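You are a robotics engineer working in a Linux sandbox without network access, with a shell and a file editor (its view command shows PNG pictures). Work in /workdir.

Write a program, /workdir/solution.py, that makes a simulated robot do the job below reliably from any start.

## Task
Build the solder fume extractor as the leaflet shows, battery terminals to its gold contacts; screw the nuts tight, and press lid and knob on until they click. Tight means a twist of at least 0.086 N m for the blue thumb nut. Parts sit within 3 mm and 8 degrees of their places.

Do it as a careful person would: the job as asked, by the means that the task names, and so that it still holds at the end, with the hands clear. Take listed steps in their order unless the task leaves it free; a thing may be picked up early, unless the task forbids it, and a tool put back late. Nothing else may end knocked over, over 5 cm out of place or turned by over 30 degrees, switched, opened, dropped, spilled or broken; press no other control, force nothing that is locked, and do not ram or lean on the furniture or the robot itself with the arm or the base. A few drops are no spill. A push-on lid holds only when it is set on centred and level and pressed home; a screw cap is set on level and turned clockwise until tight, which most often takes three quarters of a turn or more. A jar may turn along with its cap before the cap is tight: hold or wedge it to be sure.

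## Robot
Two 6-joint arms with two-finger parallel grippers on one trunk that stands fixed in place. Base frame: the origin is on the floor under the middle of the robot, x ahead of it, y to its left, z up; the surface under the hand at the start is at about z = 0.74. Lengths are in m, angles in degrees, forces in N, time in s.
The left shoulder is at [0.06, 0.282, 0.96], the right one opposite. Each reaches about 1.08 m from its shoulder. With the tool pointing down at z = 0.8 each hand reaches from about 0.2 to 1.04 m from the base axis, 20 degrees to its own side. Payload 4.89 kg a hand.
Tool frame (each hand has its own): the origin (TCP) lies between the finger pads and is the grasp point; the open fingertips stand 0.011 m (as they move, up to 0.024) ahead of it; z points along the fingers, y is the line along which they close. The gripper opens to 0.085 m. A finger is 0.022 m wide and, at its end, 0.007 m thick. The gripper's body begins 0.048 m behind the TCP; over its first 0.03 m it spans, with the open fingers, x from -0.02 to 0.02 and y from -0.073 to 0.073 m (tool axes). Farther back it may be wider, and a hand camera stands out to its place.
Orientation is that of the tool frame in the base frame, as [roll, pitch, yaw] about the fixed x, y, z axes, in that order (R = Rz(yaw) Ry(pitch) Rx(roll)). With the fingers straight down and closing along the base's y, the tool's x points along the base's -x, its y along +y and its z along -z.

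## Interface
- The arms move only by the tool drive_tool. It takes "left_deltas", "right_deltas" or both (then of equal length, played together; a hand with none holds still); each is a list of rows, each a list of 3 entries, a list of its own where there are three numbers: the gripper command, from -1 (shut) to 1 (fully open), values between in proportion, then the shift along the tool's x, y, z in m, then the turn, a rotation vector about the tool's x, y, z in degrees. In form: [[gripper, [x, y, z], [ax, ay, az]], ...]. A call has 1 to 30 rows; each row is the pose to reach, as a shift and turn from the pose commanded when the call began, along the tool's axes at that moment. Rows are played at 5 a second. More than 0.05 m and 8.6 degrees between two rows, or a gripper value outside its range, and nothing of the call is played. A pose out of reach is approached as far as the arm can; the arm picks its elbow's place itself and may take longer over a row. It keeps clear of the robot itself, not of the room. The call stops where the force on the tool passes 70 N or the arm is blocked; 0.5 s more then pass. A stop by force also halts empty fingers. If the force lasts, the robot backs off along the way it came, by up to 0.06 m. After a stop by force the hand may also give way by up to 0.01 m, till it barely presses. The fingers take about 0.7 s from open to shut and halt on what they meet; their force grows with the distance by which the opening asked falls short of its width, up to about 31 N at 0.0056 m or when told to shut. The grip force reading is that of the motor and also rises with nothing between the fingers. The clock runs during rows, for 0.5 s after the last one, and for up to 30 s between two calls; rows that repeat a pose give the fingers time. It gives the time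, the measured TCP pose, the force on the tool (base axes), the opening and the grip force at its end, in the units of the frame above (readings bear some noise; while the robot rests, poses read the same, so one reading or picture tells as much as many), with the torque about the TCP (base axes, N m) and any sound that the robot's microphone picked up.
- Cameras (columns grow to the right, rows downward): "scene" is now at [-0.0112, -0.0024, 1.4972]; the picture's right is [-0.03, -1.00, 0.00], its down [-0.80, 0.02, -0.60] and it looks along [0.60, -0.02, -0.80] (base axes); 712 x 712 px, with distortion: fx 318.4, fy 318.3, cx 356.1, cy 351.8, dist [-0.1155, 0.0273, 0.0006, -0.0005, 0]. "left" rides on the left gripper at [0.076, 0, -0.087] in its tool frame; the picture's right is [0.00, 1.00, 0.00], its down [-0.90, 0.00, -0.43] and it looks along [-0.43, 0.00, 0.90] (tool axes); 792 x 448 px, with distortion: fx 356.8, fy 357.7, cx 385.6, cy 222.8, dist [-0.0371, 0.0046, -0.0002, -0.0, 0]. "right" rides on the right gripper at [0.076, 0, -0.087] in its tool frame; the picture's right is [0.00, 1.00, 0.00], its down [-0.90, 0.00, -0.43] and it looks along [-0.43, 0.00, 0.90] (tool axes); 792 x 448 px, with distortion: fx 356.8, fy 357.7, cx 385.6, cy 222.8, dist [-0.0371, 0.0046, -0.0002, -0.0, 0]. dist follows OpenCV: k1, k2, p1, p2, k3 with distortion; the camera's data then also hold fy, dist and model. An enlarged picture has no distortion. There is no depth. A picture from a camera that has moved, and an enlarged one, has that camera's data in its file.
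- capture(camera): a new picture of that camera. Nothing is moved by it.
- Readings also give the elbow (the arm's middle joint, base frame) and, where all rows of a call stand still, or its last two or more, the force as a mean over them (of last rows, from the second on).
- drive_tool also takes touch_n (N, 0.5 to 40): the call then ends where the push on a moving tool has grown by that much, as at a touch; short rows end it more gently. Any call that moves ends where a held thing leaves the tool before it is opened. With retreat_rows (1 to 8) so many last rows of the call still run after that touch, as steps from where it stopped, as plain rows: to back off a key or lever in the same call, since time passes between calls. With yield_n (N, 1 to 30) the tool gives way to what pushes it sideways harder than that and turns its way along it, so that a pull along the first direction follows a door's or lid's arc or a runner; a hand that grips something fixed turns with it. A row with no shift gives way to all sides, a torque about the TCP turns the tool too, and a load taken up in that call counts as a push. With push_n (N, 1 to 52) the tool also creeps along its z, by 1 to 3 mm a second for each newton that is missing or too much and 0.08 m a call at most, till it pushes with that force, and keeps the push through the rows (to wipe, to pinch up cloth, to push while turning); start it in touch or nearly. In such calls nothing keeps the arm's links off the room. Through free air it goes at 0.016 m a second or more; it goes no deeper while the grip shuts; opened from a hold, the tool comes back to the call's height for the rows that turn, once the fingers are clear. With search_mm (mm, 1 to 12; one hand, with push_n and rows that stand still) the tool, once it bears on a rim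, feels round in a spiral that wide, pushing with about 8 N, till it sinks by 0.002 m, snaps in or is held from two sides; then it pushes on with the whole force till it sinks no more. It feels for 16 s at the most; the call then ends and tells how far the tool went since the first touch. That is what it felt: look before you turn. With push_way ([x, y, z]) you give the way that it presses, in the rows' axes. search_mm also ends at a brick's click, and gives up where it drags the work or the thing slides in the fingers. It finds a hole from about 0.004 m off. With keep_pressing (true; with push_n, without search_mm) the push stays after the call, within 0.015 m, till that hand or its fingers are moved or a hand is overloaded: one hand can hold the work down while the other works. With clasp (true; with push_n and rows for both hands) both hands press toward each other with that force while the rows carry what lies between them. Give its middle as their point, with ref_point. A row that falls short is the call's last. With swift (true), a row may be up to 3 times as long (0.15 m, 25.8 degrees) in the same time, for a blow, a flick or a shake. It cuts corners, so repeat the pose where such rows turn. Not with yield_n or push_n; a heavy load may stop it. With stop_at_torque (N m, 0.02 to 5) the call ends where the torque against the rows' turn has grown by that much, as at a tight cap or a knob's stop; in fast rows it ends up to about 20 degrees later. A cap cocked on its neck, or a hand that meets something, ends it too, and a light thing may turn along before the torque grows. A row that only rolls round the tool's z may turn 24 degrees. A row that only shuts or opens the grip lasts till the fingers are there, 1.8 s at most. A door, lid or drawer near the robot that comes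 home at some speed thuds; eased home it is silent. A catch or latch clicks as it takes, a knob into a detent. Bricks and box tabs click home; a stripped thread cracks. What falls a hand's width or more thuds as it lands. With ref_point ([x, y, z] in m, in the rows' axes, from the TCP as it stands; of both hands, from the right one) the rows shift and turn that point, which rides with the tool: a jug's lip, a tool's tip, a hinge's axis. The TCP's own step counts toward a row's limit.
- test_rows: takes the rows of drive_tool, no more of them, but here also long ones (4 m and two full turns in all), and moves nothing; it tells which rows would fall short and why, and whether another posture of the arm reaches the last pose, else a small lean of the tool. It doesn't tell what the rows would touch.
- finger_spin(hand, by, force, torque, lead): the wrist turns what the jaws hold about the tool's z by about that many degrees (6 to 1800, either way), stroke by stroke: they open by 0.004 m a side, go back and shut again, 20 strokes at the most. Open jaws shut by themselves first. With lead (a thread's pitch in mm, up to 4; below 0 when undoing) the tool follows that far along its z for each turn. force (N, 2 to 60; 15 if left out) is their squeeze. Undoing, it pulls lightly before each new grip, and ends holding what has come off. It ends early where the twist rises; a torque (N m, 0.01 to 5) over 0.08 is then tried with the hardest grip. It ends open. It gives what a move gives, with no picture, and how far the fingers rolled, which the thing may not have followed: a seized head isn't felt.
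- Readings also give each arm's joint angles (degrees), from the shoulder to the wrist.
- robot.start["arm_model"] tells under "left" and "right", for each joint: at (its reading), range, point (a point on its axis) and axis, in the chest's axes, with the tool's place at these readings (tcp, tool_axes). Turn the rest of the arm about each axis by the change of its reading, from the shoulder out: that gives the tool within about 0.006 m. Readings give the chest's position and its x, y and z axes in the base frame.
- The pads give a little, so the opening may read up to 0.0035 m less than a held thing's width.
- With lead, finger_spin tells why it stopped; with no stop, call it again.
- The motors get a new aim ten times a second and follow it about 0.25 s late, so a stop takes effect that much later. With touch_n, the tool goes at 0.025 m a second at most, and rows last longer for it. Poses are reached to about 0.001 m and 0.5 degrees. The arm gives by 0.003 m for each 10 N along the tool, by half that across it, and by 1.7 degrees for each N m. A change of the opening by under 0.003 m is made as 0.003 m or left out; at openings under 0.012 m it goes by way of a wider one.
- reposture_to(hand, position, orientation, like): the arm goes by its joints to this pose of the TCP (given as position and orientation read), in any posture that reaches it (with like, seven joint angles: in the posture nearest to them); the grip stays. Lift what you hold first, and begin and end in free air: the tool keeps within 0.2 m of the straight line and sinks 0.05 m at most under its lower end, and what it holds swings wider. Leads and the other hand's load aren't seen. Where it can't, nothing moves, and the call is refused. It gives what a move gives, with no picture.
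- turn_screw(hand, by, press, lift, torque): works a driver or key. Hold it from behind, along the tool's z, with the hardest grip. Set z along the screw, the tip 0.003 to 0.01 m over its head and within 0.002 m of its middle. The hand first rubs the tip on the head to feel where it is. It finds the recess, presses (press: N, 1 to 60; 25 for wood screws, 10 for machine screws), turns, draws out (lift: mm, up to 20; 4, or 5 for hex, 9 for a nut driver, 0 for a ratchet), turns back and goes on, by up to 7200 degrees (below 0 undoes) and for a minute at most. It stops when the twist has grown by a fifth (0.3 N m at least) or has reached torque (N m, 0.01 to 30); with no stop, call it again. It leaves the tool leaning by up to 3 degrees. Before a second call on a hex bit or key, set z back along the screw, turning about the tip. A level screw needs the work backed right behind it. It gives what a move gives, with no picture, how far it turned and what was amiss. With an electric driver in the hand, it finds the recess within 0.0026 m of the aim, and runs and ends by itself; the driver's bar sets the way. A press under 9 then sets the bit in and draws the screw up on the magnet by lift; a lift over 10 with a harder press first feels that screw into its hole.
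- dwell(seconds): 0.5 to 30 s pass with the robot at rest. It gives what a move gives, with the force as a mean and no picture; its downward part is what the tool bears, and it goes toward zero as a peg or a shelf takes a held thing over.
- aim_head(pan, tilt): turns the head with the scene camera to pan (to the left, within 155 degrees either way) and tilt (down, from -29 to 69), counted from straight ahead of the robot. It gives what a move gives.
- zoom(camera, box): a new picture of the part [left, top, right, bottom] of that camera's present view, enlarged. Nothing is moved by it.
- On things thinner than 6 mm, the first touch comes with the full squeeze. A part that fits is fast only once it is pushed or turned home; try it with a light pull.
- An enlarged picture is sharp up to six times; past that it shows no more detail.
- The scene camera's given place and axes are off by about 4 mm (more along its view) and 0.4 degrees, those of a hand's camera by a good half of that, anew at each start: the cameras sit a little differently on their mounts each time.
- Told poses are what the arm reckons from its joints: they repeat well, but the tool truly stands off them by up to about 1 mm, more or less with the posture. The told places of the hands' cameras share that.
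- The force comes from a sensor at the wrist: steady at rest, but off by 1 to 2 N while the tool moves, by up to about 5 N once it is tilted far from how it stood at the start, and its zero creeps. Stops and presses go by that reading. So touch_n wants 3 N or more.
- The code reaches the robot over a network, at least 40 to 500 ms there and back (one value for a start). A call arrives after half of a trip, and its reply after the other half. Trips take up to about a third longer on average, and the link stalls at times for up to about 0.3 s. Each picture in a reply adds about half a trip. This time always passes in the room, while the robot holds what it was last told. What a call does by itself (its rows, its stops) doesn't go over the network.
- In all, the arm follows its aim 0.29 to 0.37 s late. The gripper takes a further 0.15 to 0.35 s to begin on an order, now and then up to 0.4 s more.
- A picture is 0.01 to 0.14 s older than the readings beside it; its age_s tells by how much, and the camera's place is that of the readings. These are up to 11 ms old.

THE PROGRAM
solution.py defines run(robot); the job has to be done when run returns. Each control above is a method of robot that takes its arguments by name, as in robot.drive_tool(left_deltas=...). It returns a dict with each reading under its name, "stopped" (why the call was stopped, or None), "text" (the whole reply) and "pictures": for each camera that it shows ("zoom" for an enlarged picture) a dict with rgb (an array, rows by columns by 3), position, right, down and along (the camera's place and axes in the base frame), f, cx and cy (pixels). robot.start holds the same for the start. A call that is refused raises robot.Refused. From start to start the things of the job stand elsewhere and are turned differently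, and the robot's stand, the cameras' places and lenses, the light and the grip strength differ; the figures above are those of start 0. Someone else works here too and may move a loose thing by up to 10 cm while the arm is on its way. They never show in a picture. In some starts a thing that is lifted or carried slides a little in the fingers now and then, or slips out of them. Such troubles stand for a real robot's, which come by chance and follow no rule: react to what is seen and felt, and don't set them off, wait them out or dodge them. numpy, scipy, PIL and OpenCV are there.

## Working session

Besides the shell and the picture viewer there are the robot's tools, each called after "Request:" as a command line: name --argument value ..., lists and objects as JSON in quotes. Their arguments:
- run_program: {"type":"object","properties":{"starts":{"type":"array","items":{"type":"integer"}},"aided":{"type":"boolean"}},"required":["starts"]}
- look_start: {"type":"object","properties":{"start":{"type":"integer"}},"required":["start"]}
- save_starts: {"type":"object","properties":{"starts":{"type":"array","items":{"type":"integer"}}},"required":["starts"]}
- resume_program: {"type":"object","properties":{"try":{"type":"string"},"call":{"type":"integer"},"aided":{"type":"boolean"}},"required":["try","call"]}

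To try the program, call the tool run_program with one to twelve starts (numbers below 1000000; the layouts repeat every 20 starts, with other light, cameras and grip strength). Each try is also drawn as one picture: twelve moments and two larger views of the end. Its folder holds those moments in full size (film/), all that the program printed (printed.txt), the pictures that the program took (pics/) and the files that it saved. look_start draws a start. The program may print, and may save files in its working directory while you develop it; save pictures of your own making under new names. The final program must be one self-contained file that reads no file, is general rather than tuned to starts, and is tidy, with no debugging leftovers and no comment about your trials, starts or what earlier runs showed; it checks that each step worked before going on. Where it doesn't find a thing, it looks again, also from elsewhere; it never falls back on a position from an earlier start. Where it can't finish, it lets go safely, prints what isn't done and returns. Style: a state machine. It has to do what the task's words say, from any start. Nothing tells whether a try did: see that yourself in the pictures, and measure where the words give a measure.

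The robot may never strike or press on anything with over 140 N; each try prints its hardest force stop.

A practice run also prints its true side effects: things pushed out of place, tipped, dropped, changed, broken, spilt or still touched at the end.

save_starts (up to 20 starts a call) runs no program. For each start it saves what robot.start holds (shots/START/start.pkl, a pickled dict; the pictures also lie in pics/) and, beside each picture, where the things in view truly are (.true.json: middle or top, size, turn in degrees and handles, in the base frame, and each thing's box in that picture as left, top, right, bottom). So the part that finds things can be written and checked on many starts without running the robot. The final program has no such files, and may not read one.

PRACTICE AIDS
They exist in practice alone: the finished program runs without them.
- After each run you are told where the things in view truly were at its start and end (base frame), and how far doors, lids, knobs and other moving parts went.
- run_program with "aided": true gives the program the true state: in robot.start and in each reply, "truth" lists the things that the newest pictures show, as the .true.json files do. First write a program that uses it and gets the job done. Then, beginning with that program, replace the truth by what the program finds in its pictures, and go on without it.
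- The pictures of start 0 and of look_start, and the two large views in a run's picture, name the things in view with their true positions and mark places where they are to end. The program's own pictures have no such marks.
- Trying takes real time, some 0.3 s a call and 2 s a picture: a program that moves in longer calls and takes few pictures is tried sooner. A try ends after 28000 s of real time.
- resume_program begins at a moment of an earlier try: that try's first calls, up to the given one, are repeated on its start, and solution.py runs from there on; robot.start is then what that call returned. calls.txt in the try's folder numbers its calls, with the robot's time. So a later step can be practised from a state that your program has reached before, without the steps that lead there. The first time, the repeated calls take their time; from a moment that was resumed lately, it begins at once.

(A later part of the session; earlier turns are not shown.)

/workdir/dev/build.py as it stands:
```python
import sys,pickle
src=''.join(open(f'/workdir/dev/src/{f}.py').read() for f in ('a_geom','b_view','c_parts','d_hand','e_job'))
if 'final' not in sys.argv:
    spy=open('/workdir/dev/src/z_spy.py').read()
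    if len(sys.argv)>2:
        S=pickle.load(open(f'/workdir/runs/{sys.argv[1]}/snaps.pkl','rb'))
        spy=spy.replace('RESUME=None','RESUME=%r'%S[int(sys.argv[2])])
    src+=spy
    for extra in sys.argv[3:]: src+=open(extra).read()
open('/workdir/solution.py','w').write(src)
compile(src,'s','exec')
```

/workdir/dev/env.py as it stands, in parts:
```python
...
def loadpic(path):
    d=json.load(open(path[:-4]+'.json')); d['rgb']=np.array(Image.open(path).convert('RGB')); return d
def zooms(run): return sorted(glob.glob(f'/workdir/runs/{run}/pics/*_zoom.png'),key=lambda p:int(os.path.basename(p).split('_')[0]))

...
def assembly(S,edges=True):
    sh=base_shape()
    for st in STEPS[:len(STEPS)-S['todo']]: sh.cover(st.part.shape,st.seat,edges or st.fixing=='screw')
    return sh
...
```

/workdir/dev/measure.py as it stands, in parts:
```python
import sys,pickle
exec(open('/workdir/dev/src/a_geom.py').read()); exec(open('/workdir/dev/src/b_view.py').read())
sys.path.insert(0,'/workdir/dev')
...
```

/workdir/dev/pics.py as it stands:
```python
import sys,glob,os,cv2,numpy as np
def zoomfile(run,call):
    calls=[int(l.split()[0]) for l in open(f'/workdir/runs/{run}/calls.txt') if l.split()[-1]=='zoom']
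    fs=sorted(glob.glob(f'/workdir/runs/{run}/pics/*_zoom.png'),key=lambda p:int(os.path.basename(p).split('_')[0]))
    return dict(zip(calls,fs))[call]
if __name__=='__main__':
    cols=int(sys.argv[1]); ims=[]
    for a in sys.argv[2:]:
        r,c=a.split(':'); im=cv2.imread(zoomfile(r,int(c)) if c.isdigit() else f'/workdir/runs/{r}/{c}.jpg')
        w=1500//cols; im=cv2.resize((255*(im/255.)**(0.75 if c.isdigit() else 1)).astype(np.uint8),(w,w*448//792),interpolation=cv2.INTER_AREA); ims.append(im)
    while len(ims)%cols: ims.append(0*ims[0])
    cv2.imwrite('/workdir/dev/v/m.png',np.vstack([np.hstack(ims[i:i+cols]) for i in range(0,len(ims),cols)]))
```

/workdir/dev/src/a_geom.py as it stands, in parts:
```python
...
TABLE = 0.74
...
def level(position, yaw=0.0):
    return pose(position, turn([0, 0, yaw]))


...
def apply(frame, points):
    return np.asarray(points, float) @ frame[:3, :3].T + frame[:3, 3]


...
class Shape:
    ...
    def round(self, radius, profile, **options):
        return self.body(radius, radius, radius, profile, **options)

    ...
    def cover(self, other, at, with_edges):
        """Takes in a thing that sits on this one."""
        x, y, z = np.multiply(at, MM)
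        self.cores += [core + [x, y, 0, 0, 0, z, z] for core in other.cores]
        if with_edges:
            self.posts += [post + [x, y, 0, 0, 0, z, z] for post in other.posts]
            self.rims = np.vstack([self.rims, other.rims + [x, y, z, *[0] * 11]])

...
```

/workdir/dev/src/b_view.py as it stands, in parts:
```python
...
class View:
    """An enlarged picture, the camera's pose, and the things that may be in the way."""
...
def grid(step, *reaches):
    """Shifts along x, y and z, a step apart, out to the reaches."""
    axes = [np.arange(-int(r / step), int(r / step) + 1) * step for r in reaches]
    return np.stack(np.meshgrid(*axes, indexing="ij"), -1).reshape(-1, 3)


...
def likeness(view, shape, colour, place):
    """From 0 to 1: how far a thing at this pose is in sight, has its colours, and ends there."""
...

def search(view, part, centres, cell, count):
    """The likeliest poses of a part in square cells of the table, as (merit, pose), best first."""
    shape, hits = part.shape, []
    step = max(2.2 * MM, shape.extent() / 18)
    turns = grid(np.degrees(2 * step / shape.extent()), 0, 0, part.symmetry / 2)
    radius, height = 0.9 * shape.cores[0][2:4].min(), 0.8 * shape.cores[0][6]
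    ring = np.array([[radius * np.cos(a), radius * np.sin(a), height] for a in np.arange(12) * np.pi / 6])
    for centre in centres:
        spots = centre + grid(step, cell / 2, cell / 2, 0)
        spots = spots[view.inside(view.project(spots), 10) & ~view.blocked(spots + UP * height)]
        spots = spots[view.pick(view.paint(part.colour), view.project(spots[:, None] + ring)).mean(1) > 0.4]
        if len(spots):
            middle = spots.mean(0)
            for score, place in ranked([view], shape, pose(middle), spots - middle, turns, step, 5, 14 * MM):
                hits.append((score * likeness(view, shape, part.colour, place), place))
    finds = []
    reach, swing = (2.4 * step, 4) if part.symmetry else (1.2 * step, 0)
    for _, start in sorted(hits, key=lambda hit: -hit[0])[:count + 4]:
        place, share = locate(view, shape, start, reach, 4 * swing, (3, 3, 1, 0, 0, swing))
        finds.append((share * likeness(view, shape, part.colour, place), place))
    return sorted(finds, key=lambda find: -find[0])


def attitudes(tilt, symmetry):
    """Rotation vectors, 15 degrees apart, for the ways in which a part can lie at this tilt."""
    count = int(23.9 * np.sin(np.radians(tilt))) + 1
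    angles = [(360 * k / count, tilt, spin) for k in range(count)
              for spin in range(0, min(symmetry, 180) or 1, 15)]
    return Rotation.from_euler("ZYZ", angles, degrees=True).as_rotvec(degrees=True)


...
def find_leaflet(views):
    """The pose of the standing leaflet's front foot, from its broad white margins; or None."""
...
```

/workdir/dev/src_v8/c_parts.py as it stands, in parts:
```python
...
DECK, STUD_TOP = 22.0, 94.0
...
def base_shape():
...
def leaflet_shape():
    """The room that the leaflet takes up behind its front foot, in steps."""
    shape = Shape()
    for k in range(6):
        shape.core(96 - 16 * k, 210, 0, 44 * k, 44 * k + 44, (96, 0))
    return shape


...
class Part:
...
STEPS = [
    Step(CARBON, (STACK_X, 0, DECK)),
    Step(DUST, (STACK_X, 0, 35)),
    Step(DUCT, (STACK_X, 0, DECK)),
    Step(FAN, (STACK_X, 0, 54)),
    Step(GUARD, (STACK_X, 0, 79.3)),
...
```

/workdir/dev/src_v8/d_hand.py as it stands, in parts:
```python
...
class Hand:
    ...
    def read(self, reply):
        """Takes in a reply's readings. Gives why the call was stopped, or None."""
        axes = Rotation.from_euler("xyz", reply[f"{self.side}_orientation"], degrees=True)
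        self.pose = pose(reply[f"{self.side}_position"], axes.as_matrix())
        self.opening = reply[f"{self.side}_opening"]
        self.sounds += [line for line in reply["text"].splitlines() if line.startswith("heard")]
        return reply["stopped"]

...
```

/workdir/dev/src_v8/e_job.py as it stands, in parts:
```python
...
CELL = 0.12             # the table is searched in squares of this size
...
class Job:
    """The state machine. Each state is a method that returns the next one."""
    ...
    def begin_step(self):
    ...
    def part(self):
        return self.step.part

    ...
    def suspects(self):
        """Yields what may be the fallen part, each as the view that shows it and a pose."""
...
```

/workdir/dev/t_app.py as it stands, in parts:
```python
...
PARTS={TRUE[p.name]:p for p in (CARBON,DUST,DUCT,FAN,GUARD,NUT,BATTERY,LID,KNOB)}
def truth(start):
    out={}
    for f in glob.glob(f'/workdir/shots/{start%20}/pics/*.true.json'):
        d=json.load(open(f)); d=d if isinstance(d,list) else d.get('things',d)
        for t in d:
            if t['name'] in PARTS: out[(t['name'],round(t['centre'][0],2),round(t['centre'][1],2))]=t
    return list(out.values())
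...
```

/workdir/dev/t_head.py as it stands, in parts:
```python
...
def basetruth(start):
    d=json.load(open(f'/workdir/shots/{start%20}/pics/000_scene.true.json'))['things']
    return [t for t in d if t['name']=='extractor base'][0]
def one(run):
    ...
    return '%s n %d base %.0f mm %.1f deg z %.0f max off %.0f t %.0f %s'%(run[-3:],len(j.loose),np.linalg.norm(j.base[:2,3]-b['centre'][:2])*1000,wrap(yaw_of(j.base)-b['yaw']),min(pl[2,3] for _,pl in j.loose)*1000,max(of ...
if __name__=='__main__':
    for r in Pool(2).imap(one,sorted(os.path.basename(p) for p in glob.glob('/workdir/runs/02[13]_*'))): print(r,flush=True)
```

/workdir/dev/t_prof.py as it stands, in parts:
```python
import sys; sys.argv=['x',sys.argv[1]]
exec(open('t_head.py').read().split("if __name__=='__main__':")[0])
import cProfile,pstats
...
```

```bash
cd /workdir/dev; cat > t_coarse.py <<'E'
import sys; sys.argv=['x','src']
exec(open('t_head.py').read().split("if __name__=='__main__':")[0])
import inspect
s=open('src/b_view.py').read(); s=s[s.index('def search('):s.index('def attitudes')]
s=s.replace("for _, start in sorted(hits","for coarse, start in sorted(hits").replace("        finds.append((share * likeness(view, shape, part.colour, place), place))\n","        finds.append((share * likeness(view, shape, part.colour, place), place)); LOG.append((part.name,coarse,finds[-1][0],place))\n")
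exec(s); LOG=[]
def two(run):
    LOG.clear(); r=one(run); T=truth(int(run[-3:])); b=basetruth(int(run[-3:])); out=[]
    for n,c,m,pl in LOG:
        ts=[b] if n=='base' else [t for t in T if PARTS[t['name']].name==n]
        d=[np.linalg.norm(pl[:2,3]-t['centre'][:2]) for t in ts]; k=int(np.argmin(d))
        out.append((run,n,k,c,m,d[k]<0.02 and m>0.5))
    return r,out
if __name__=='__main__':
    R=Pool(2).map(two,sorted(os.path.basename(p) for p in glob.glob('/workdir/runs/02[13]_*')),chunksize=1)
    print([r[0] for r in R if ' n 12 ' not in r[0] or not r[0].endswith('[]')],'mean t',np.mean([float(r[0].split(' t ')[1].split()[0]) for r in R]))
    L=sum((r[1] for r in R),[]); best={}
    for run,n,k,c,m,ok in L:
        if ok and m>best.get((run,n,k),(0,0))[0]-0.03: best[run,n,k]=max(best.get((run,n,k),(0,0)),(m,c))
    for n in sorted({l[1] for l in L}):
        cs=[c for (r,nn,k),(m,c) in best.items() if nn==n]; al=np.array([l[3] for l in L if l[1]==n])
        print('%-14s true coarse min %.2f med %.2f | share of candidates under 0.1/0.15/0.2/0.3: %s of %d'%(n,min(cs),np.median(cs),[round((al<x).mean(),2).item() for x in (0.1,0.15,0.2,0.3)],len(al)/24))
E
OMP_NUM_THREADS=1 python3 t_coarse.py
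```

```text
[] mean t 17.5
base           true coarse min 0.79 med 1.23 | share of candidates under 0.1/0.15/0.2/0.3: [0.08, 0.11, 0.13, 0.19] of 17
battery        true coarse min 0.78 med 1.03 | share of candidates under 0.1/0.15/0.2/0.3: [0.0, 0.02, 0.1, 0.14] of 5
battery lid    true coarse min 0.62 med 1.24 | share of candidates under 0.1/0.15/0.2/0.3: [0.02, 0.07, 0.17, 0.26] of 15
carbon filter  true coarse min 1.14 med 1.23 | share of candidates under 0.1/0.15/0.2/0.3: [0.09, 0.14, 0.19, 0.29] of 19
dust filter    true coarse min 1.04 med 1.15 | share of candidates under 0.1/0.15/0.2/0.3: [0.3, 0.44, 0.61, 0.8] of 13
fan            true coarse min 0.90 med 0.95 | share of candidates under 0.1/0.15/0.2/0.3: [0.35, 0.6, 0.8, 0.84] of 19
fan duct       true coarse min 0.71 med 1.09 | share of candidates under 0.1/0.15/0.2/0.3: [0.1, 0.2, 0.26, 0.4] of 15
finger guard   true coarse min 0.64 med 1.07 | share of candidates under 0.1/0.15/0.2/0.3: [0.09, 0.31, 0.41, 0.61] of 15
speed knob     true coarse min 0.37 med 0.54 | share of candidates under 0.1/0.15/0.2/0.3: [0.0, 0.0, 0.03, 0.25] of 20
thumb nut      true coarse min 0.30 med 0.79 | share of candidates under 0.1/0.15/0.2/0.3: [0.12, 0.14, 0.14, 0.15] of 5
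```

```bash
cd /workdir/dev; cat > t_seek.py <<'E'
import sys; SRC_=sys.argv[1]; sys.argv=['x',SRC_]
exec(open('t_head.py').read().split("if __name__=='__main__':")[0])
from pics import zoomfile
run='023_start119'
def seekt(k):
    j=Job.__new__(Job); j.todo=list(STEPS); j.assembly=Part("base", base_shape(), "black", DECK, 92, 360)
    for st in STEPS[:k]: j.assembly.shape.cover(st.part.shape,st.seat,False); j.todo.pop(0)
    j.base=level([0.574,-0.051,TABLE],0); j.base_lost=False; j.loose=[]; j.held=None; j.begin_step(); j.at=j.base
    for t in truth(119):
        if PARTS[t['name']].name in [s.part.name for s in j.todo[1:]]: j.loose.append((PARTS[t['name']],level([*t['centre'][:2],0.744],t['yaw'])))
    strips = [level([0.62, y, TABLE]) for y in (0.31, 0.07, -0.17, -0.41)]
    views=[View(loadpic(p)) for p in zooms(run)[:4]]; j.leaflet=[(leaflet_shape(),find_leaflet(views))]
    cells = [[x * CELL, y * CELL, 0] for x in range(-2, 3) for y in (-0.5, 0.5)]
    out=[]
    for sights in ([(view, apply(strip, cells)) for view, strip in zip(views, strips)],[(View(loadpic(zoomfile(run,416))),np.array([0.574,-0.051,TABLE])+grid(CELL,0.13,0.13,0))]):
        j.lookouts=lambda: [sights]; t=time.process_time(); S=list(j.suspects()); out.append('%.0f s (%d)'%(time.process_time()-t,len(S)))
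    return '%-14s head %s, hand %s'%(j.part.name,*out)
if __name__=='__main__':
    for r in Pool(2).imap(seekt,(0,1,2,3,4,5,9,10,11)): print(r,flush=True)
E
OMP_NUM_THREADS=1 python3 t_seek.py src
```

```text
carbon filter  head 41 s (2), hand 17 s (3)
dust filter    head 10 s (3), hand 3 s (0)
fan duct       head 30 s (3), hand 15 s (3)
fan            head 56 s (1), hand 25 s (3)
finger guard   head 24 s (2), hand 11 s (2)
thumb nut      head 2 s (1), hand 4 s (2)
battery        head 4 s (1), hand 5 s (2)
battery lid    head 20 s (2), hand 7 s (1)
speed knob     head 44 s (3), hand 12 s (3)
```

```bash
cd /workdir/dev; python3 build.py final; awk 'length>110' ../solution.py | wc -l; cp ../solution.py final_v9.py; cp -r src src_v9; OMP_NUM_THREADS=1 timeout 500 python3 t_app6.py
```

```text
0
carbon filter  24/24 ok, min merit 0.70, best rival 0.54, least lead 0.18 t 0.5 []
dust filter    24/24 ok, min merit 0.93, best rival 0.47, least lead 0.53 t 0.4 []
fan duct       24/24 ok, min merit 0.98, best rival 0.43, least lead 0.57 t 1.2 []
fan            24/24 ok, min merit 0.94, best rival 0.22, least lead 0.75 t 1.6 []
finger guard   24/24 ok, min merit 0.98, best rival 0.50, least lead 0.50 t 1.5 []
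thumb nut      96/96 ok, min merit 0.72, best rival 0.39, least lead 0.39 t 0.2 []
battery        24/24 ok, min merit 0.73, best rival 0.72, least lead 0.26 t 0.7 []
battery lid    26/26 ok, min merit 0.95, best rival 0.68, least lead 0.32 t 0.9 []
speed knob     24/24 ok, min merit 0.76, best rival 0.55, least lead 0.28 t 0.6 []
```

Request:
run_program --starts '[152,153,154,155,156,157,158,159,160,161,162,163]'

```text
start 152: the program ran to its end; ended at 1203 s after 379 calls; force stops 0; side effects: none; picture: runs/025_start152/film.png
truly, at the start (base frame, m): extractor base middle [0.641, -0.014, 0.787], turned 89.0 degrees; carbon filter middle [0.715, -0.224, 0.752], turned -91.0 degrees; dust filter middle [0.713, -0.306, 0.751], turned -91.0 degrees; fan duct middle [0.597, 0.239, 0.76], turned -90.0 degrees; extractor fan middle [0.597, 0.145, 0.756], turned -90.0 degrees; finger guard middle [0.701, 0.239, 0.75], turned -90.0 degrees; nine volt battery middle [0.609, -0.212, 0.752], turned -91.0 degrees; battery lid middle [0.608, -0.276, 0.754], turned -91.0 degrees; speed knob middle [0.606, -0.338, 0.752], turned -91.0 degrees; blue thumb nut middle [0.672, 0.173, 0.754], turned -90.0 degrees; blue thumb nut middle [0.722, 0.173, 0.754], turned -90.0 degrees; blue thumb nut middle [0.672, 0.123, 0.754], turned -90.0 degrees; blue thumb nut middle [0.722, 0.123, 0.754], turned -90.0 degrees; fan parts tray middle [0.649, 0.192, 0.746], turned -90.0 degrees; filter parts tray middle [0.656, -0.275, 0.746], turned -91.0 degrees; fume extractor leaflet middle [0.905, 0.001, 0.873], turned -97.0 degrees
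truly, at the end (base frame, m): extractor base middle [0.639, -0.013, 0.787], turned 87.0 degrees; fan duct middle [0.637, -0.055, 0.778], turned -93.0 degrees; extractor fan middle [0.637, -0.055, 0.806], turned -93.0 degrees; finger guard middle [0.637, -0.056, 0.825], turned -93.0 degrees; battery lid middle [0.64, 0.017, 0.773], turned -93.0 degrees; speed knob middle [0.642, 0.057, 0.774], turned -5.0 degrees; blue thumb nut middle [0.661, -0.081, 0.832], turned -126.0 degrees; blue thumb nut middle [0.663, -0.031, 0.832], turned -126.0 degrees; blue thumb nut middle [0.613, -0.029, 0.832], turned -123.0 degrees; blue thumb nut middle [0.611, -0.079, 0.832], turned -129.0 degrees; orange workshop t-shirt middle [0.659, -0.539, 0.776], its own corners (two of the hem, then the upper outer ends) [[0.663, -0.458, 0.742], [0.682, -0.534, 0.741], [0.561, -0.555, 0.741], [0.732, -0.478, 0.743]], the middle of its top edge [0.607, -0.629, 0.742], 17% lying open; yellow plug middle [0.477, 0.635, 0.746], turned -90.0 degrees; filter parts tray middle [0.656, -0.275, 0.746], turned -91.0 degrees; fan parts tray middle [0.649, 0.194, 0.746], turned -90.0 degrees
The fume extractor is built.

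start 153: the program ran to its end; ended at 1346 s after 378 calls; force stops 0; side effects: none; picture: runs/025_start153/film.png
truly, at the start (base frame, m): extractor base middle [0.644, -0.124, 0.787], turned 9.0 degrees; carbon filter middle [0.707, -0.25, 0.752], turned -90.0 degrees; dust filter middle [0.707, -0.332, 0.751], turned -90.0 degrees; fan duct middle [0.612, 0.197, 0.76], turned -92.0 degrees; extractor fan middle [0.609, 0.103, 0.756], turned -92.0 degrees; finger guard middle [0.716, 0.194, 0.75], turned -92.0 degrees; nine volt battery middle [0.609, -0.233, 0.752], turned -143.0 degrees; battery lid middle [0.601, -0.304, 0.754], turned -90.0 degrees; speed knob middle [0.601, -0.366, 0.752], turned -90.0 degrees; blue thumb nut middle [0.685, 0.129, 0.754], turned -92.0 degrees; blue thumb nut middle [0.735, 0.128, 0.754], turned -92.0 degrees; blue thumb nut middle [0.684, 0.079, 0.754], turned -92.0 degrees; blue thumb nut middle [0.734, 0.078, 0.754], turned -92.0 degrees; filter parts tray middle [0.649, -0.302, 0.746], turned -90.0 degrees; fan parts tray middle [0.662, 0.149, 0.746], turned -92.0 degrees; orange workshop t-shirt middle [0.659, -0.588, 0.776], its own corners (two of the hem, then the upper outer ends) [[0.664, -0.508, 0.742], [0.682, -0.584, 0.741], [0.561, -0.605, 0.741], [0.732, -0.528, 0.743]], the middle of its top edge [0.607, -0.679, 0.742], 17% lying open
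truly, at the end (base frame, m): extractor base middle [0.641, -0.124, 0.787], turned 8.0 degrees; carbon filter middle [0.599, -0.129, 0.77], turned -82.0 degrees; fan duct middle [0.599, -0.129, 0.778], turned -83.0 degrees; extractor fan middle [0.6, -0.13, 0.806], turned -83.0 degrees; finger guard middle [0.599, -0.13, 0.825], turned -83.0 degrees; nine volt battery middle [0.67, -0.12, 0.77], turned 8.0 degrees; battery lid middle [0.671, -0.12, 0.773], turned -172.0 degrees; speed knob middle [0.71, -0.115, 0.774], turned -83.0 degrees; blue thumb nut middle [0.621, -0.101, 0.832], turned -114.0 degrees; blue thumb nut middle [0.627, -0.151, 0.832], turned -120.0 degrees; blue thumb nut middle [0.578, -0.158, 0.832], turned -120.0 degrees; blue thumb nut middle [0.571, -0.108, 0.832], turned -124.0 degrees; yellow plug middle [0.476, 0.585, 0.746], turned -90.0 degrees; orange workshop t-shirt middle [0.659, -0.588, 0.776], its own corners (two of the hem, then the upper outer ends) [[0.664, -0.508, 0.742], [0.682, -0.584, 0.741], [0.561, -0.605, 0.741], [0.732, -0.528, 0.743]], the middle of its top edge [0.607, -0.679, 0.742], 17% lying open; filter parts tray middle [0.649, -0.302, 0.746], turned -90.0 degrees
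The fume extractor is built.

start 154: the program ran to its end; ended at 1227 s after 413 calls; force stops 0; side effects: none; picture: runs/025_start154/film.png
truly, at the start (base frame, m): extractor base middle [0.619, -0.04, 0.787], turned -17.0 degrees; carbon filter middle [0.657, -0.2, 0.752], turned -90.0 degrees; dust filter middle [0.657, -0.282, 0.751], turned -90.0 degrees; fan duct middle [0.547, 0.239, 0.76], turned -90.0 degrees; extractor fan middle [0.547, 0.145, 0.756], turned -90.0 degrees; finger guard middle [0.651, 0.239, 0.75], turned -90.0 degrees; nine volt battery middle [0.551, -0.19, 0.752], turned -90.0 degrees; battery lid middle [0.551, -0.254, 0.754], turned -90.0 degrees; speed knob middle [0.551, -0.316, 0.752], turned -90.0 degrees; blue thumb nut middle [0.622, 0.173, 0.754], turned -90.0 degrees; blue thumb nut middle [0.672, 0.173, 0.754], turned -90.0 degrees; blue thumb nut middle [0.622, 0.123, 0.754], turned -90.0 degrees; blue thumb nut middle [0.672, 0.123, 0.754], turned -90.0 degrees; filter parts tray middle [0.599, -0.252, 0.746], turned -90.0 degrees; fan parts tray middle [0.599, 0.192, 0.746], turned -90.0 degrees; fume extractor leaflet middle [0.857, -0.01, 0.873], turned -90.0 degrees
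truly, at the end (base frame, m): extractor base middle [0.619, -0.041, 0.787], turned -17.0 degrees; carbon filter middle [0.579, -0.028, 0.77], turned -107.0 degrees; dust filter middle [0.578, -0.029, 0.782], turned -107.0 degrees; fan duct middle [0.578, -0.028, 0.778], turned -107.0 degrees; extractor fan middle [0.579, -0.029, 0.806], turned -107.0 degrees; finger guard middle [0.578, -0.029, 0.825], turned -107.0 degrees; nine volt battery middle [0.647, -0.048, 0.77], turned -17.0 degrees; battery lid middle [0.647, -0.049, 0.773], turned 163.0 degrees; speed knob middle [0.686, -0.061, 0.774], turned -107.0 degrees; blue thumb nut middle [0.61, -0.012, 0.832], turned -138.0 degrees; blue thumb nut middle [0.595, -0.06, 0.832], turned -140.0 degrees; blue thumb nut middle [0.547, -0.045, 0.832], turned -138.0 degrees; blue thumb nut middle [0.562, 0.003, 0.832], turned -144.0 degrees; orange workshop t-shirt middle [0.609, -0.539, 0.776], its own corners (two of the hem, then the upper outer ends) [[0.613, -0.458, 0.742], [0.632, -0.534, 0.741], [0.511, -0.555, 0.741], [0.682, -0.478, 0.743]], the middle of its top edge [0.557, -0.629, 0.742], 17% lying open; yellow plug middle [0.427, 0.635, 0.746], turned -90.0 degrees; filter parts tray middle [0.599, -0.252, 0.746], turned -90.0 degrees
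The fume extractor is built.

start 155: the program ran to its end; ended at 1314 s after 403 calls; force stops 0; side effects: none; picture: runs/025_start155/film.png
truly, at the start (base frame, m): extractor base middle [0.581, -0.019, 0.787], turned -144.0 degrees; carbon filter middle [0.654, -0.218, 0.752], turned -84.0 degrees; dust filter middle [0.662, -0.3, 0.751], turned -84.0 degrees; fan duct middle [0.547, 0.239, 0.76], turned -90.0 degrees; extractor fan middle [0.547, 0.145, 0.756], turned -90.0 degrees; finger guard middle [0.651, 0.239, 0.75], turned -90.0 degrees; nine volt battery middle [0.588, -0.208, 0.752], turned 48.0 degrees; battery lid middle [0.554, -0.282, 0.754], turned -84.0 degrees; speed knob middle [0.56, -0.344, 0.752], turned -84.0 degrees; blue thumb nut middle [0.622, 0.173, 0.754], turned -90.0 degrees; blue thumb nut middle [0.672, 0.173, 0.754], turned -90.0 degrees; blue thumb nut middle [0.622, 0.123, 0.754], turned -90.0 degrees; blue thumb nut middle [0.672, 0.123, 0.754], turned -90.0 degrees; fan parts tray middle [0.599, 0.192, 0.746], turned -90.0 degrees; filter parts tray middle [0.602, -0.276, 0.746], turned -84.0 degrees; fume extractor leaflet middle [0.853, -0.005, 0.873], turned -91.0 degrees
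truly, at the end (base frame, m): extractor base middle [0.581, -0.017, 0.787], turned -144.0 degrees; fan duct middle [0.616, 0.008, 0.778], turned -54.0 degrees; extractor fan middle [0.616, 0.008, 0.806], turned -54.0 degrees; finger guard middle [0.616, 0.008, 0.825], turned -54.0 degrees; battery lid middle [0.557, -0.034, 0.773], turned 36.0 degrees; speed knob middle [0.525, -0.058, 0.774], turned -47.0 degrees; blue thumb nut middle [0.62, 0.043, 0.832], turned -86.0 degrees; blue thumb nut middle [0.65, 0.003, 0.832], turned -86.0 degrees; blue thumb nut middle [0.61, -0.027, 0.832], turned -85.0 degrees; blue thumb nut middle [0.58, 0.013, 0.832], turned -146.0 degrees; orange workshop t-shirt middle [0.609, -0.539, 0.776], its own corners (two of the hem, then the upper outer ends) [[0.613, -0.458, 0.742], [0.632, -0.534, 0.741], [0.511, -0.555, 0.741], [0.682, -0.478, 0.743]], the middle of its top edge [0.557, -0.629, 0.742], 17% lying open; yellow plug middle [0.427, 0.635, 0.746], turned -90.0 degrees; filter parts tray middle [0.602, -0.276, 0.746], turned -84.0 degrees; fan parts tray middle [0.599, 0.192, 0.746], turned -90.0 degrees
battery: the fingers didn't close on it
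The fume extractor is built.

start 156: the program ran to its end; ended at 1192 s after 399 calls; force stops 0; side effects: none; picture: runs/025_start156/film.png
truly, at the start (base frame, m): extractor base middle [0.586, -0.026, 0.787], turned -157.0 degrees; carbon filter middle [0.663, -0.21, 0.752], turned -95.0 degrees; dust filter middle [0.656, -0.292, 0.751], turned -95.0 degrees; fan duct middle [0.545, 0.234, 0.76], turned -85.0 degrees; extractor fan middle [0.554, 0.14, 0.756], turned -85.0 degrees; finger guard middle [0.649, 0.243, 0.75], turned -85.0 degrees; nine volt battery middle [0.558, -0.191, 0.752], turned -95.0 degrees; battery lid middle [0.553, -0.254, 0.754], turned -95.0 degrees; speed knob middle [0.547, -0.316, 0.752], turned -95.0 degrees; blue thumb nut middle [0.626, 0.175, 0.754], turned -85.0 degrees; blue thumb nut middle [0.676, 0.18, 0.754], turned -85.0 degrees; blue thumb nut middle [0.631, 0.125, 0.754], turned -85.0 degrees; blue thumb nut middle [0.68, 0.13, 0.754], turned -85.0 degrees; filter parts tray middle [0.601, -0.257, 0.746], turned -95.0 degrees; fan parts tray middle [0.601, 0.192, 0.746], turned -85.0 degrees; fume extractor leaflet middle [0.833, -0.06, 0.873], turned -90.0 degrees
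truly, at the end (base frame, m): extractor base middle [0.586, -0.025, 0.787], turned -157.0 degrees; fan duct middle [0.625, -0.009, 0.778], turned -66.0 degrees; extractor fan middle [0.625, -0.008, 0.806], turned -66.0 degrees; finger guard middle [0.625, -0.009, 0.825], turned -67.0 degrees; battery lid middle [0.559, -0.037, 0.773], turned -157.0 degrees; speed knob middle [0.522, -0.053, 0.774], turned -73.0 degrees; blue thumb nut middle [0.638, 0.025, 0.832], turned -89.0 degrees; blue thumb nut middle [0.657, -0.021, 0.832], turned -91.0 degrees; blue thumb nut middle [0.612, -0.041, 0.832], turned -87.0 degrees; blue thumb nut middle [0.592, 0.005, 0.832], turned -147.0 degrees; orange workshop t-shirt middle [0.609, -0.539, 0.776], its own corners (two of the hem, then the upper outer ends) [[0.613, -0.458, 0.742], [0.632, -0.534, 0.741], [0.511, -0.555, 0.741], [0.682, -0.478, 0.743]], the middle of its top edge [0.557, -0.629, 0.742], 17% lying open; yellow plug middle [0.427, 0.635, 0.746], turned -90.0 degrees; filter parts tray middle [0.601, -0.257, 0.746], turned -95.0 degrees; fan parts tray middle [0.601, 0.193, 0.746], turned -85.0 degrees
The fume extractor is built.

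start 157: the program crashed; ended at 15 s after 12 calls; force stops 0; side effects: none; picture: runs/025_start157/film.png
truly, at the start (base frame, m): extractor base middle [0.611, -0.109, 0.787], turned -163.0 degrees; carbon filter middle [0.707, -0.25, 0.752], turned -90.0 degrees; dust filter middle [0.707, -0.332, 0.751], turned -90.0 degrees; fan duct middle [0.611, 0.192, 0.76], turned -89.0 degrees; extractor fan middle [0.612, 0.098, 0.756], turned -89.0 degrees; finger guard middle [0.715, 0.193, 0.75], turned -89.0 degrees; nine volt battery middle [0.601, -0.24, 0.752], turned -90.0 degrees; battery lid middle [0.601, -0.304, 0.754], turned -90.0 degrees; speed knob middle [0.601, -0.366, 0.752], turned -90.0 degrees; blue thumb nut middle [0.687, 0.127, 0.754], turned -89.0 degrees; blue thumb nut middle [0.737, 0.128, 0.754], turned -89.0 degrees; blue thumb nut middle [0.687, 0.077, 0.754], turned -89.0 degrees; blue thumb nut middle [0.737, 0.078, 0.754], turned -89.0 degrees; filter parts tray middle [0.649, -0.302, 0.746], turned -90.0 degrees; fan parts tray middle [0.663, 0.146, 0.746], turned -89.0 degrees; fume extractor leaflet middle [0.883, 0.019, 0.873], turned -90.0 degrees
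truly, at the end (base frame, m): extractor base middle [0.611, -0.109, 0.787], turned -163.0 degrees; carbon filter middle [0.707, -0.25, 0.752], turned -90.0 degrees; dust filter middle [0.707, -0.332, 0.751], turned -90.0 degrees; fan duct middle [0.611, 0.192, 0.76], turned -89.0 degrees; extractor fan middle [0.612, 0.098, 0.756], turned -89.0 degrees; finger guard middle [0.715, 0.193, 0.75], turned -89.0 degrees; nine volt battery middle [0.601, -0.24, 0.752], turned -90.0 degrees; battery lid middle [0.601, -0.304, 0.754], turned -90.0 degrees; speed knob middle [0.601, -0.366, 0.752], turned -90.0 degrees; blue thumb nut middle [0.687, 0.127, 0.754], turned -89.0 degrees; blue thumb nut middle [0.737, 0.128, 0.754], turned -89.0 degrees; blue thumb nut middle [0.687, 0.077, 0.754], turned -89.0 degrees; blue thumb nut middle [0.737, 0.078, 0.754], turned -89.0 degrees; yellow plug middle [0.477, 0.585, 0.746], turned -90.0 degrees; orange workshop t-shirt middle [0.659, -0.589, 0.776], its own corners (two of the hem, then the upper outer ends) [[0.663, -0.508, 0.742], [0.682, -0.584, 0.741], [0.561, -0.605, 0.741], [0.732, -0.528, 0.743]], the middle of its top edge [0.607, -0.679, 0.742], 17% lying open; filter parts tray middle [0.649, -0.302, 0.746], turned -90.0 degrees
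solution.py:618: SmallSampleWarning: One or more sample arguments is too small; all returned values will be NaN. See documentation for sample size requirements.
  slope, offset = siegelslopes(foot[:, 0], foot[:, 1])
Traceback (most recent call last):
  File "solution.py", line 1740, in run
    Job(robot).run()
    ~~~~~~~~~~~~~~^^
  File "solution.py", line 1104, in run
    state = state()
  File "solution.py", line 1149, in survey
    sights = self.head_sights()
  File "solution.py", line 1125, in head_sights
    foot = find_leaflet(views)
  File "solution.py", line 619, in find_leaflet
    middle = (foot[:, 1].min() + foot[:, 1].max()) / 2
              ~~~~~~~~~~~~~~^^
ValueError: zero-size array to reduction operation minimum which has no identity

start 158: the program ran to its end; ended at 1286 s after 401 calls; force stops 0; side effects: none; picture: runs/025_start158/film.png
truly, at the start (base frame, m): extractor base middle [0.707, 0.018, 0.787], turned -93.0 degrees; carbon filter middle [0.757, -0.15, 0.752], turned -90.0 degrees; dust filter middle [0.757, -0.232, 0.751], turned -90.0 degrees; fan duct middle [0.647, 0.289, 0.76], turned -90.0 degrees; extractor fan middle [0.647, 0.195, 0.756], turned -90.0 degrees; finger guard middle [0.751, 0.289, 0.75], turned -90.0 degrees; nine volt battery middle [0.683, -0.14, 0.752], turned -46.0 degrees; battery lid middle [0.651, -0.204, 0.754], turned -90.0 degrees; speed knob middle [0.651, -0.266, 0.752], turned -90.0 degrees; blue thumb nut middle [0.722, 0.223, 0.754], turned -90.0 degrees; blue thumb nut middle [0.772, 0.223, 0.754], turned -90.0 degrees; blue thumb nut middle [0.722, 0.173, 0.754], turned -90.0 degrees; blue thumb nut middle [0.772, 0.173, 0.754], turned -90.0 degrees; filter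 parts tray middle [0.699, -0.202, 0.746], turned -90.0 degrees; fan parts tray middle [0.699, 0.242, 0.746], turned -90.0 degrees; fume extractor leaflet middle [0.964, -0.066, 0.873], turned -93.0 degrees
truly, at the end (base frame, m): extractor base middle [0.707, 0.02, 0.787], turned -92.0 degrees; fan duct middle [0.709, 0.062, 0.778], turned -92.0 degrees; extractor fan middle [0.708, 0.062, 0.806], turned -92.0 degrees; finger guard middle [0.708, 0.062, 0.825], turned -92.0 degrees; battery lid middle [0.706, -0.01, 0.773], turned 88.0 degrees; speed knob middle [0.705, -0.05, 0.774], turned -2.0 degrees; blue thumb nut middle [0.684, 0.088, 0.832], turned -118.0 degrees; blue thumb nut middle [0.734, 0.086, 0.832], turned -126.0 degrees; blue thumb nut middle [0.732, 0.036, 0.832], turned -124.0 degrees; blue thumb nut middle [0.682, 0.038, 0.832], turned -125.0 degrees; orange workshop t-shirt middle [0.709, -0.489, 0.776], its own corners (two of the hem, then the upper outer ends) [[0.713, -0.408, 0.742], [0.732, -0.484, 0.741], [0.611, -0.505, 0.741], [0.782, -0.428, 0.743]], the middle of its top edge [0.657, -0.579, 0.742], 17% lying open; yellow plug middle [0.527, 0.685, 0.746], turned -90.0 degrees; fan parts tray middle [0.699, 0.243, 0.746], turned -90.0 degrees
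The fume extractor is built.

start 159: the program ran to its end; ended at 1315 s after 397 calls; force stops 0; side effects: none; picture: runs/025_start159/film.png
truly, at the start (base frame, m): extractor base middle [0.574, -0.051, 0.787], turned 0.0 degrees; carbon filter middle [0.66, -0.269, 0.752], turned -92.0 degrees; dust filter middle [0.656, -0.351, 0.751], turned -92.0 degrees; fan duct middle [0.557, 0.2, 0.76], turned -93.0 degrees; extractor fan middle [0.551, 0.106, 0.756], turned -93.0 degrees; finger guard middle [0.661, 0.193, 0.75], turned -93.0 degrees; nine volt battery middle [0.549, -0.303, 0.752], turned 178.0 degrees; battery lid middle [0.599, -0.321, 0.754], turned 3.0 degrees; speed knob middle [0.549, -0.38, 0.752], turned -92.0 degrees; blue thumb nut middle [0.628, 0.129, 0.754], turned -93.0 degrees; blue thumb nut middle [0.678, 0.126, 0.754], turned -93.0 degrees; blue thumb nut middle [0.625, 0.079, 0.754], turned -93.0 degrees; blue thumb nut middle [0.675, 0.076, 0.754], turned -93.0 degrees; filter parts tray middle [0.599, -0.319, 0.746], turned -92.0 degrees; fan parts tray middle [0.606, 0.15, 0.746], turned -93.0 degrees; fume extractor leaflet middle [0.876, -0.038, 0.873], turned -89.0 degrees
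truly, at the end (base frame, m): extractor base middle [0.572, -0.05, 0.787], turned -1.0 degrees; carbon filter middle [0.53, -0.05, 0.77], turned -93.0 degrees; fan duct middle [0.53, -0.05, 0.778], turned -91.0 degrees; extractor fan middle [0.531, -0.05, 0.806], turned -91.0 degrees; finger guard middle [0.53, -0.05, 0.825], turned -91.0 degrees; battery lid middle [0.602, -0.05, 0.773], turned -1.0 degrees; speed knob middle [0.642, -0.051, 0.774], turned -94.0 degrees; blue thumb nut middle [0.556, -0.025, 0.832], turned -163.0 degrees; blue thumb nut middle [0.555, -0.075, 0.832], turned -123.0 degrees; blue thumb nut middle [0.505, -0.074, 0.832], turned -152.0 degrees; blue thumb nut middle [0.506, -0.024, 0.832], turned -135.0 degrees; yellow plug middle [0.427, 0.585, 0.746], turned -90.0 degrees; filter parts tray middle [0.599, -0.319, 0.746], turned -92.0 degrees; orange workshop t-shirt middle [0.609, -0.589, 0.776], its own corners (two of the hem, then the upper outer ends) [[0.613, -0.508, 0.742], [0.632, -0.584, 0.741], [0.511, -0.605, 0.741], [0.682, -0.528, 0.743]], the middle of its top edge [0.557, -0.679, 0.742], 17% lying open; fan parts tray middle [0.606, 0.149, 0.746], turned -93.0 degrees
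The fume extractor is built.

start 160: the program ran to its end; ended at 1313 s after 398 calls; force stops 0; side effects: none; picture: runs/025_start160/film.png
truly, at the start (base frame, m): extractor base middle [0.57, -0.04, 0.787], turned -37.0 degrees; carbon filter middle [0.657, -0.213, 0.752], turned -86.0 degrees; dust filter middle [0.662, -0.295, 0.751], turned -86.0 degrees; fan duct middle [0.547, 0.239, 0.76], turned -90.0 degrees; extractor fan middle [0.547, 0.145, 0.756], turned -90.0 degrees; finger guard middle [0.651, 0.239, 0.75], turned -90.0 degrees; nine volt battery middle [0.55, -0.21, 0.752], turned -86.0 degrees; battery lid middle [0.555, -0.274, 0.754], turned -86.0 degrees; speed knob middle [0.559, -0.336, 0.752], turned -86.0 degrees; blue thumb nut middle [0.622, 0.173, 0.754], turned -90.0 degrees; blue thumb nut middle [0.672, 0.173, 0.754], turned -90.0 degrees; blue thumb nut middle [0.622, 0.123, 0.754], turned -90.0 degrees; blue thumb nut middle [0.672, 0.123, 0.754], turned -90.0 degrees; filter parts tray middle [0.602, -0.269, 0.746], turned -86.0 degrees; fan parts tray middle [0.599, 0.192, 0.746], turned -90.0 degrees; fume extractor leaflet middle [0.849, 0.035, 0.873], turned -88.0 degrees
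truly, at the end (base frame, m): extractor base middle [0.567, -0.04, 0.787], turned -37.0 degrees; fan duct middle [0.533, -0.015, 0.778], turned -127.0 degrees; extractor fan middle [0.533, -0.016, 0.806], turned -127.0 degrees; finger guard middle [0.533, -0.016, 0.825], turned -127.0 degrees; battery lid middle [0.591, -0.058, 0.773], turned -37.0 degrees; speed knob middle [0.623, -0.082, 0.774], turned -123.0 degrees; blue thumb nut middle [0.498, -0.02, 0.832], turned -162.0 degrees; blue thumb nut middle [0.528, 0.02, 0.832], turned -166.0 degrees; blue thumb nut middle [0.568, -0.01, 0.832], turned -161.0 degrees; blue thumb nut middle [0.538, -0.05, 0.832], turned -169.0 degrees; orange workshop t-shirt middle [0.609, -0.539, 0.776], its own corners (two of the hem, then the upper outer ends) [[0.613, -0.458, 0.742], [0.632, -0.534, 0.741], [0.511, -0.555, 0.741], [0.682, -0.478, 0.743]], the middle of its top edge [0.557, -0.629, 0.742], 17% lying open; yellow plug middle [0.427, 0.635, 0.746], turned -90.0 degrees; filter parts tray middle [0.602, -0.269, 0.746], turned -86.0 degrees; fan parts tray middle [0.599, 0.192, 0.746], turned -90.0 degrees
The fume extractor is built.

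start 161: the program ran to its end; ended at 1206 s after 398 calls; force stops 0; side effects: none; picture: runs/025_start161/film.png
truly, at the start (base frame, m): extractor base middle [0.566, -0.036, 0.787], turned 131.0 degrees; carbon filter middle [0.657, -0.2, 0.752], turned -90.0 degrees; dust filter middle [0.657, -0.282, 0.751], turned -90.0 degrees; fan duct middle [0.547, 0.239, 0.76], turned -90.0 degrees; extractor fan middle [0.547, 0.145, 0.756], turned -90.0 degrees; finger guard middle [0.651, 0.239, 0.75], turned -90.0 degrees; nine volt battery middle [0.551, -0.19, 0.752], turned -90.0 degrees; battery lid middle [0.551, -0.254, 0.754], turned -90.0 degrees; speed knob middle [0.551, -0.316, 0.752], turned -90.0 degrees; blue thumb nut middle [0.622, 0.173, 0.754], turned -90.0 degrees; blue thumb nut middle [0.672, 0.173, 0.754], turned -90.0 degrees; blue thumb nut middle [0.622, 0.123, 0.754], turned -90.0 degrees; blue thumb nut middle [0.672, 0.123, 0.754], turned -90.0 degrees; filter parts tray middle [0.599, -0.252, 0.746], turned -90.0 degrees; fan parts tray middle [0.599, 0.192, 0.746], turned -90.0 degrees; fume extractor leaflet middle [0.87, 0.045, 0.873], turned -86.0 degrees
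truly, at the end (base frame, m): extractor base middle [0.567, -0.037, 0.787], turned 130.0 degrees; fan duct middle [0.595, -0.069, 0.778], turned -50.0 degrees; extractor fan middle [0.595, -0.07, 0.806], turned -50.0 degrees; finger guard middle [0.595, -0.07, 0.825], turned -50.0 degrees; battery lid middle [0.548, -0.014, 0.773], turned -50.0 degrees; speed knob middle [0.522, 0.016, 0.774], turned -140.0 degrees; blue thumb nut middle [0.559, -0.066, 0.832], turned -78.0 degrees; blue thumb nut middle [0.597, -0.034, 0.832], turned -87.0 degrees; blue thumb nut middle [0.63, -0.072, 0.832], turned -65.0 degrees; blue thumb nut middle [0.592, -0.104, 0.832], turned -88.0 degrees; orange workshop t-shirt middle [0.609, -0.538, 0.776], its own corners (two of the hem, then the upper outer ends) [[0.614, -0.458, 0.742], [0.632, -0.534, 0.741], [0.511, -0.555, 0.741], [0.682, -0.478, 0.743]], the middle of its top edge [0.557, -0.629, 0.742], 17% lying open; yellow plug middle [0.426, 0.635, 0.746], turned -90.0 degrees; filter parts tray middle [0.599, -0.252, 0.746], turned -90.0 degrees; fan parts tray middle [0.599, 0.193, 0.746], turned -90.0 degrees
The fume extractor is built.

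start 162: the program ran to its end; ended at 1208 s after 391 calls; force stops 0; side effects: none; picture: runs/025_start162/film.png
truly, at the start (base frame, m): extractor base middle [0.666, 0.017, 0.787], turned 153.0 degrees; carbon filter middle [0.755, -0.151, 0.752], turned -90.0 degrees; dust filter middle [0.755, -0.233, 0.751], turned -90.0 degrees; fan duct middle [0.647, 0.289, 0.76], turned -90.0 degrees; extractor fan middle [0.647, 0.195, 0.756], turned -90.0 degrees; finger guard middle [0.751, 0.289, 0.75], turned -90.0 degrees; nine volt battery middle [0.649, -0.141, 0.752], turned -90.0 degrees; battery lid middle [0.649, -0.205, 0.754], turned -90.0 degrees; speed knob middle [0.649, -0.267, 0.752], turned -90.0 degrees; blue thumb nut middle [0.722, 0.223, 0.754], turned -90.0 degrees; blue thumb nut middle [0.772, 0.223, 0.754], turned -90.0 degrees; blue thumb nut middle [0.722, 0.173, 0.754], turned -90.0 degrees; blue thumb nut middle [0.772, 0.173, 0.754], turned -90.0 degrees; fan parts tray middle [0.699, 0.242, 0.746], turned -90.0 degrees; filter parts tray middle [0.697, -0.203, 0.746], turned -90.0 degrees; fume extractor leaflet middle [0.958, 0.121, 0.873], turned -89.0 degrees
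truly, at the end (base frame, m): extractor base middle [0.666, 0.017, 0.787], turned 152.0 degrees; carbon filter middle [0.703, -0.003, 0.77], turned -118.0 degrees; fan duct middle [0.703, -0.003, 0.778], turned -118.0 degrees; extractor fan middle [0.703, -0.003, 0.806], turned -118.0 degrees; finger guard middle [0.703, -0.003, 0.825], turned -118.0 degrees; battery lid middle [0.639, 0.031, 0.773], turned 152.0 degrees; speed knob middle [0.604, 0.049, 0.774], turned -117.0 degrees; blue thumb nut middle [0.737, 0.007, 0.832], turned -147.0 degrees; blue thumb nut middle [0.692, 0.031, 0.832], turned -140.0 degrees; blue thumb nut middle [0.669, -0.014, 0.832], turned -158.0 degrees; blue thumb nut middle [0.713, -0.037, 0.832], turned -153.0 degrees; orange workshop t-shirt middle [0.709, -0.489, 0.776], its own corners (two of the hem, then the upper outer ends) [[0.713, -0.408, 0.742], [0.732, -0.484, 0.741], [0.611, -0.505, 0.741], [0.782, -0.428, 0.743]], the middle of its top edge [0.657, -0.579, 0.742], 17% lying open; yellow plug middle [0.527, 0.685, 0.746], turned -90.0 degrees; fan parts tray middle [0.699, 0.242, 0.746], turned -90.0 degrees
The fume extractor is built.

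start 163: the program ran to its end; ended at 1373 s after 397 calls; force stops 0; side effects: none; picture: runs/025_start163/film.png
truly, at the start (base frame, m): extractor base middle [0.61, 0.011, 0.787], turned -15.0 degrees; carbon filter middle [0.657, -0.2, 0.752], turned -90.0 degrees; dust filter middle [0.657, -0.282, 0.751], turned -90.0 degrees; fan duct middle [0.547, 0.239, 0.76], turned -90.0 degrees; extractor fan middle [0.547, 0.145, 0.756], turned -90.0 degrees; finger guard middle [0.651, 0.239, 0.75], turned -90.0 degrees; nine volt battery middle [0.551, -0.19, 0.752], turned -90.0 degrees; battery lid middle [0.59, -0.246, 0.754], turned 97.0 degrees; speed knob middle [0.551, -0.316, 0.752], turned -90.0 degrees; blue thumb nut middle [0.622, 0.173, 0.754], turned -90.0 degrees; blue thumb nut middle [0.672, 0.173, 0.754], turned -90.0 degrees; blue thumb nut middle [0.622, 0.123, 0.754], turned -90.0 degrees; blue thumb nut middle [0.672, 0.123, 0.754], turned -90.0 degrees; filter parts tray middle [0.599, -0.252, 0.746], turned -90.0 degrees; fan parts tray middle [0.599, 0.192, 0.746], turned -90.0 degrees; yellow plug middle [0.427, 0.635, 0.746], turned -90.0 degrees
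truly, at the end (base frame, m): extractor base middle [0.608, 0.013, 0.787], turned -15.0 degrees; fan duct middle [0.567, 0.024, 0.778], turned -105.0 degrees; extractor fan middle [0.567, 0.024, 0.806], turned 165.0 degrees; finger guard middle [0.567, 0.024, 0.825], turned -105.0 degrees; battery lid middle [0.636, 0.005, 0.773], turned 165.0 degrees; speed knob middle [0.675, -0.005, 0.774], turned -105.0 degrees; blue thumb nut middle [0.536, 0.007, 0.832], turned -133.0 degrees; blue thumb nut middle [0.55, 0.055, 0.832], turned -136.0 degrees; blue thumb nut middle [0.598, 0.042, 0.832], turned 106.0 degrees; blue thumb nut middle [0.585, -0.007, 0.832], turned -138.0 degrees; orange workshop t-shirt middle [0.609, -0.539, 0.776], its own corners (two of the hem, then the upper outer ends) [[0.613, -0.458, 0.742], [0.632, -0.534, 0.741], [0.511, -0.555, 0.741], [0.682, -0.478, 0.743]], the middle of its top edge [0.557, -0.629, 0.742], 17% lying open; yellow plug middle [0.427, 0.635, 0.746], turned -90.0 degrees; filter parts tray middle [0.599, -0.252, 0.746], turned -90.0 degrees; fan parts tray middle [0.599, 0.192, 0.746], turned -90.0 degrees
The fume extractor is built.
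```

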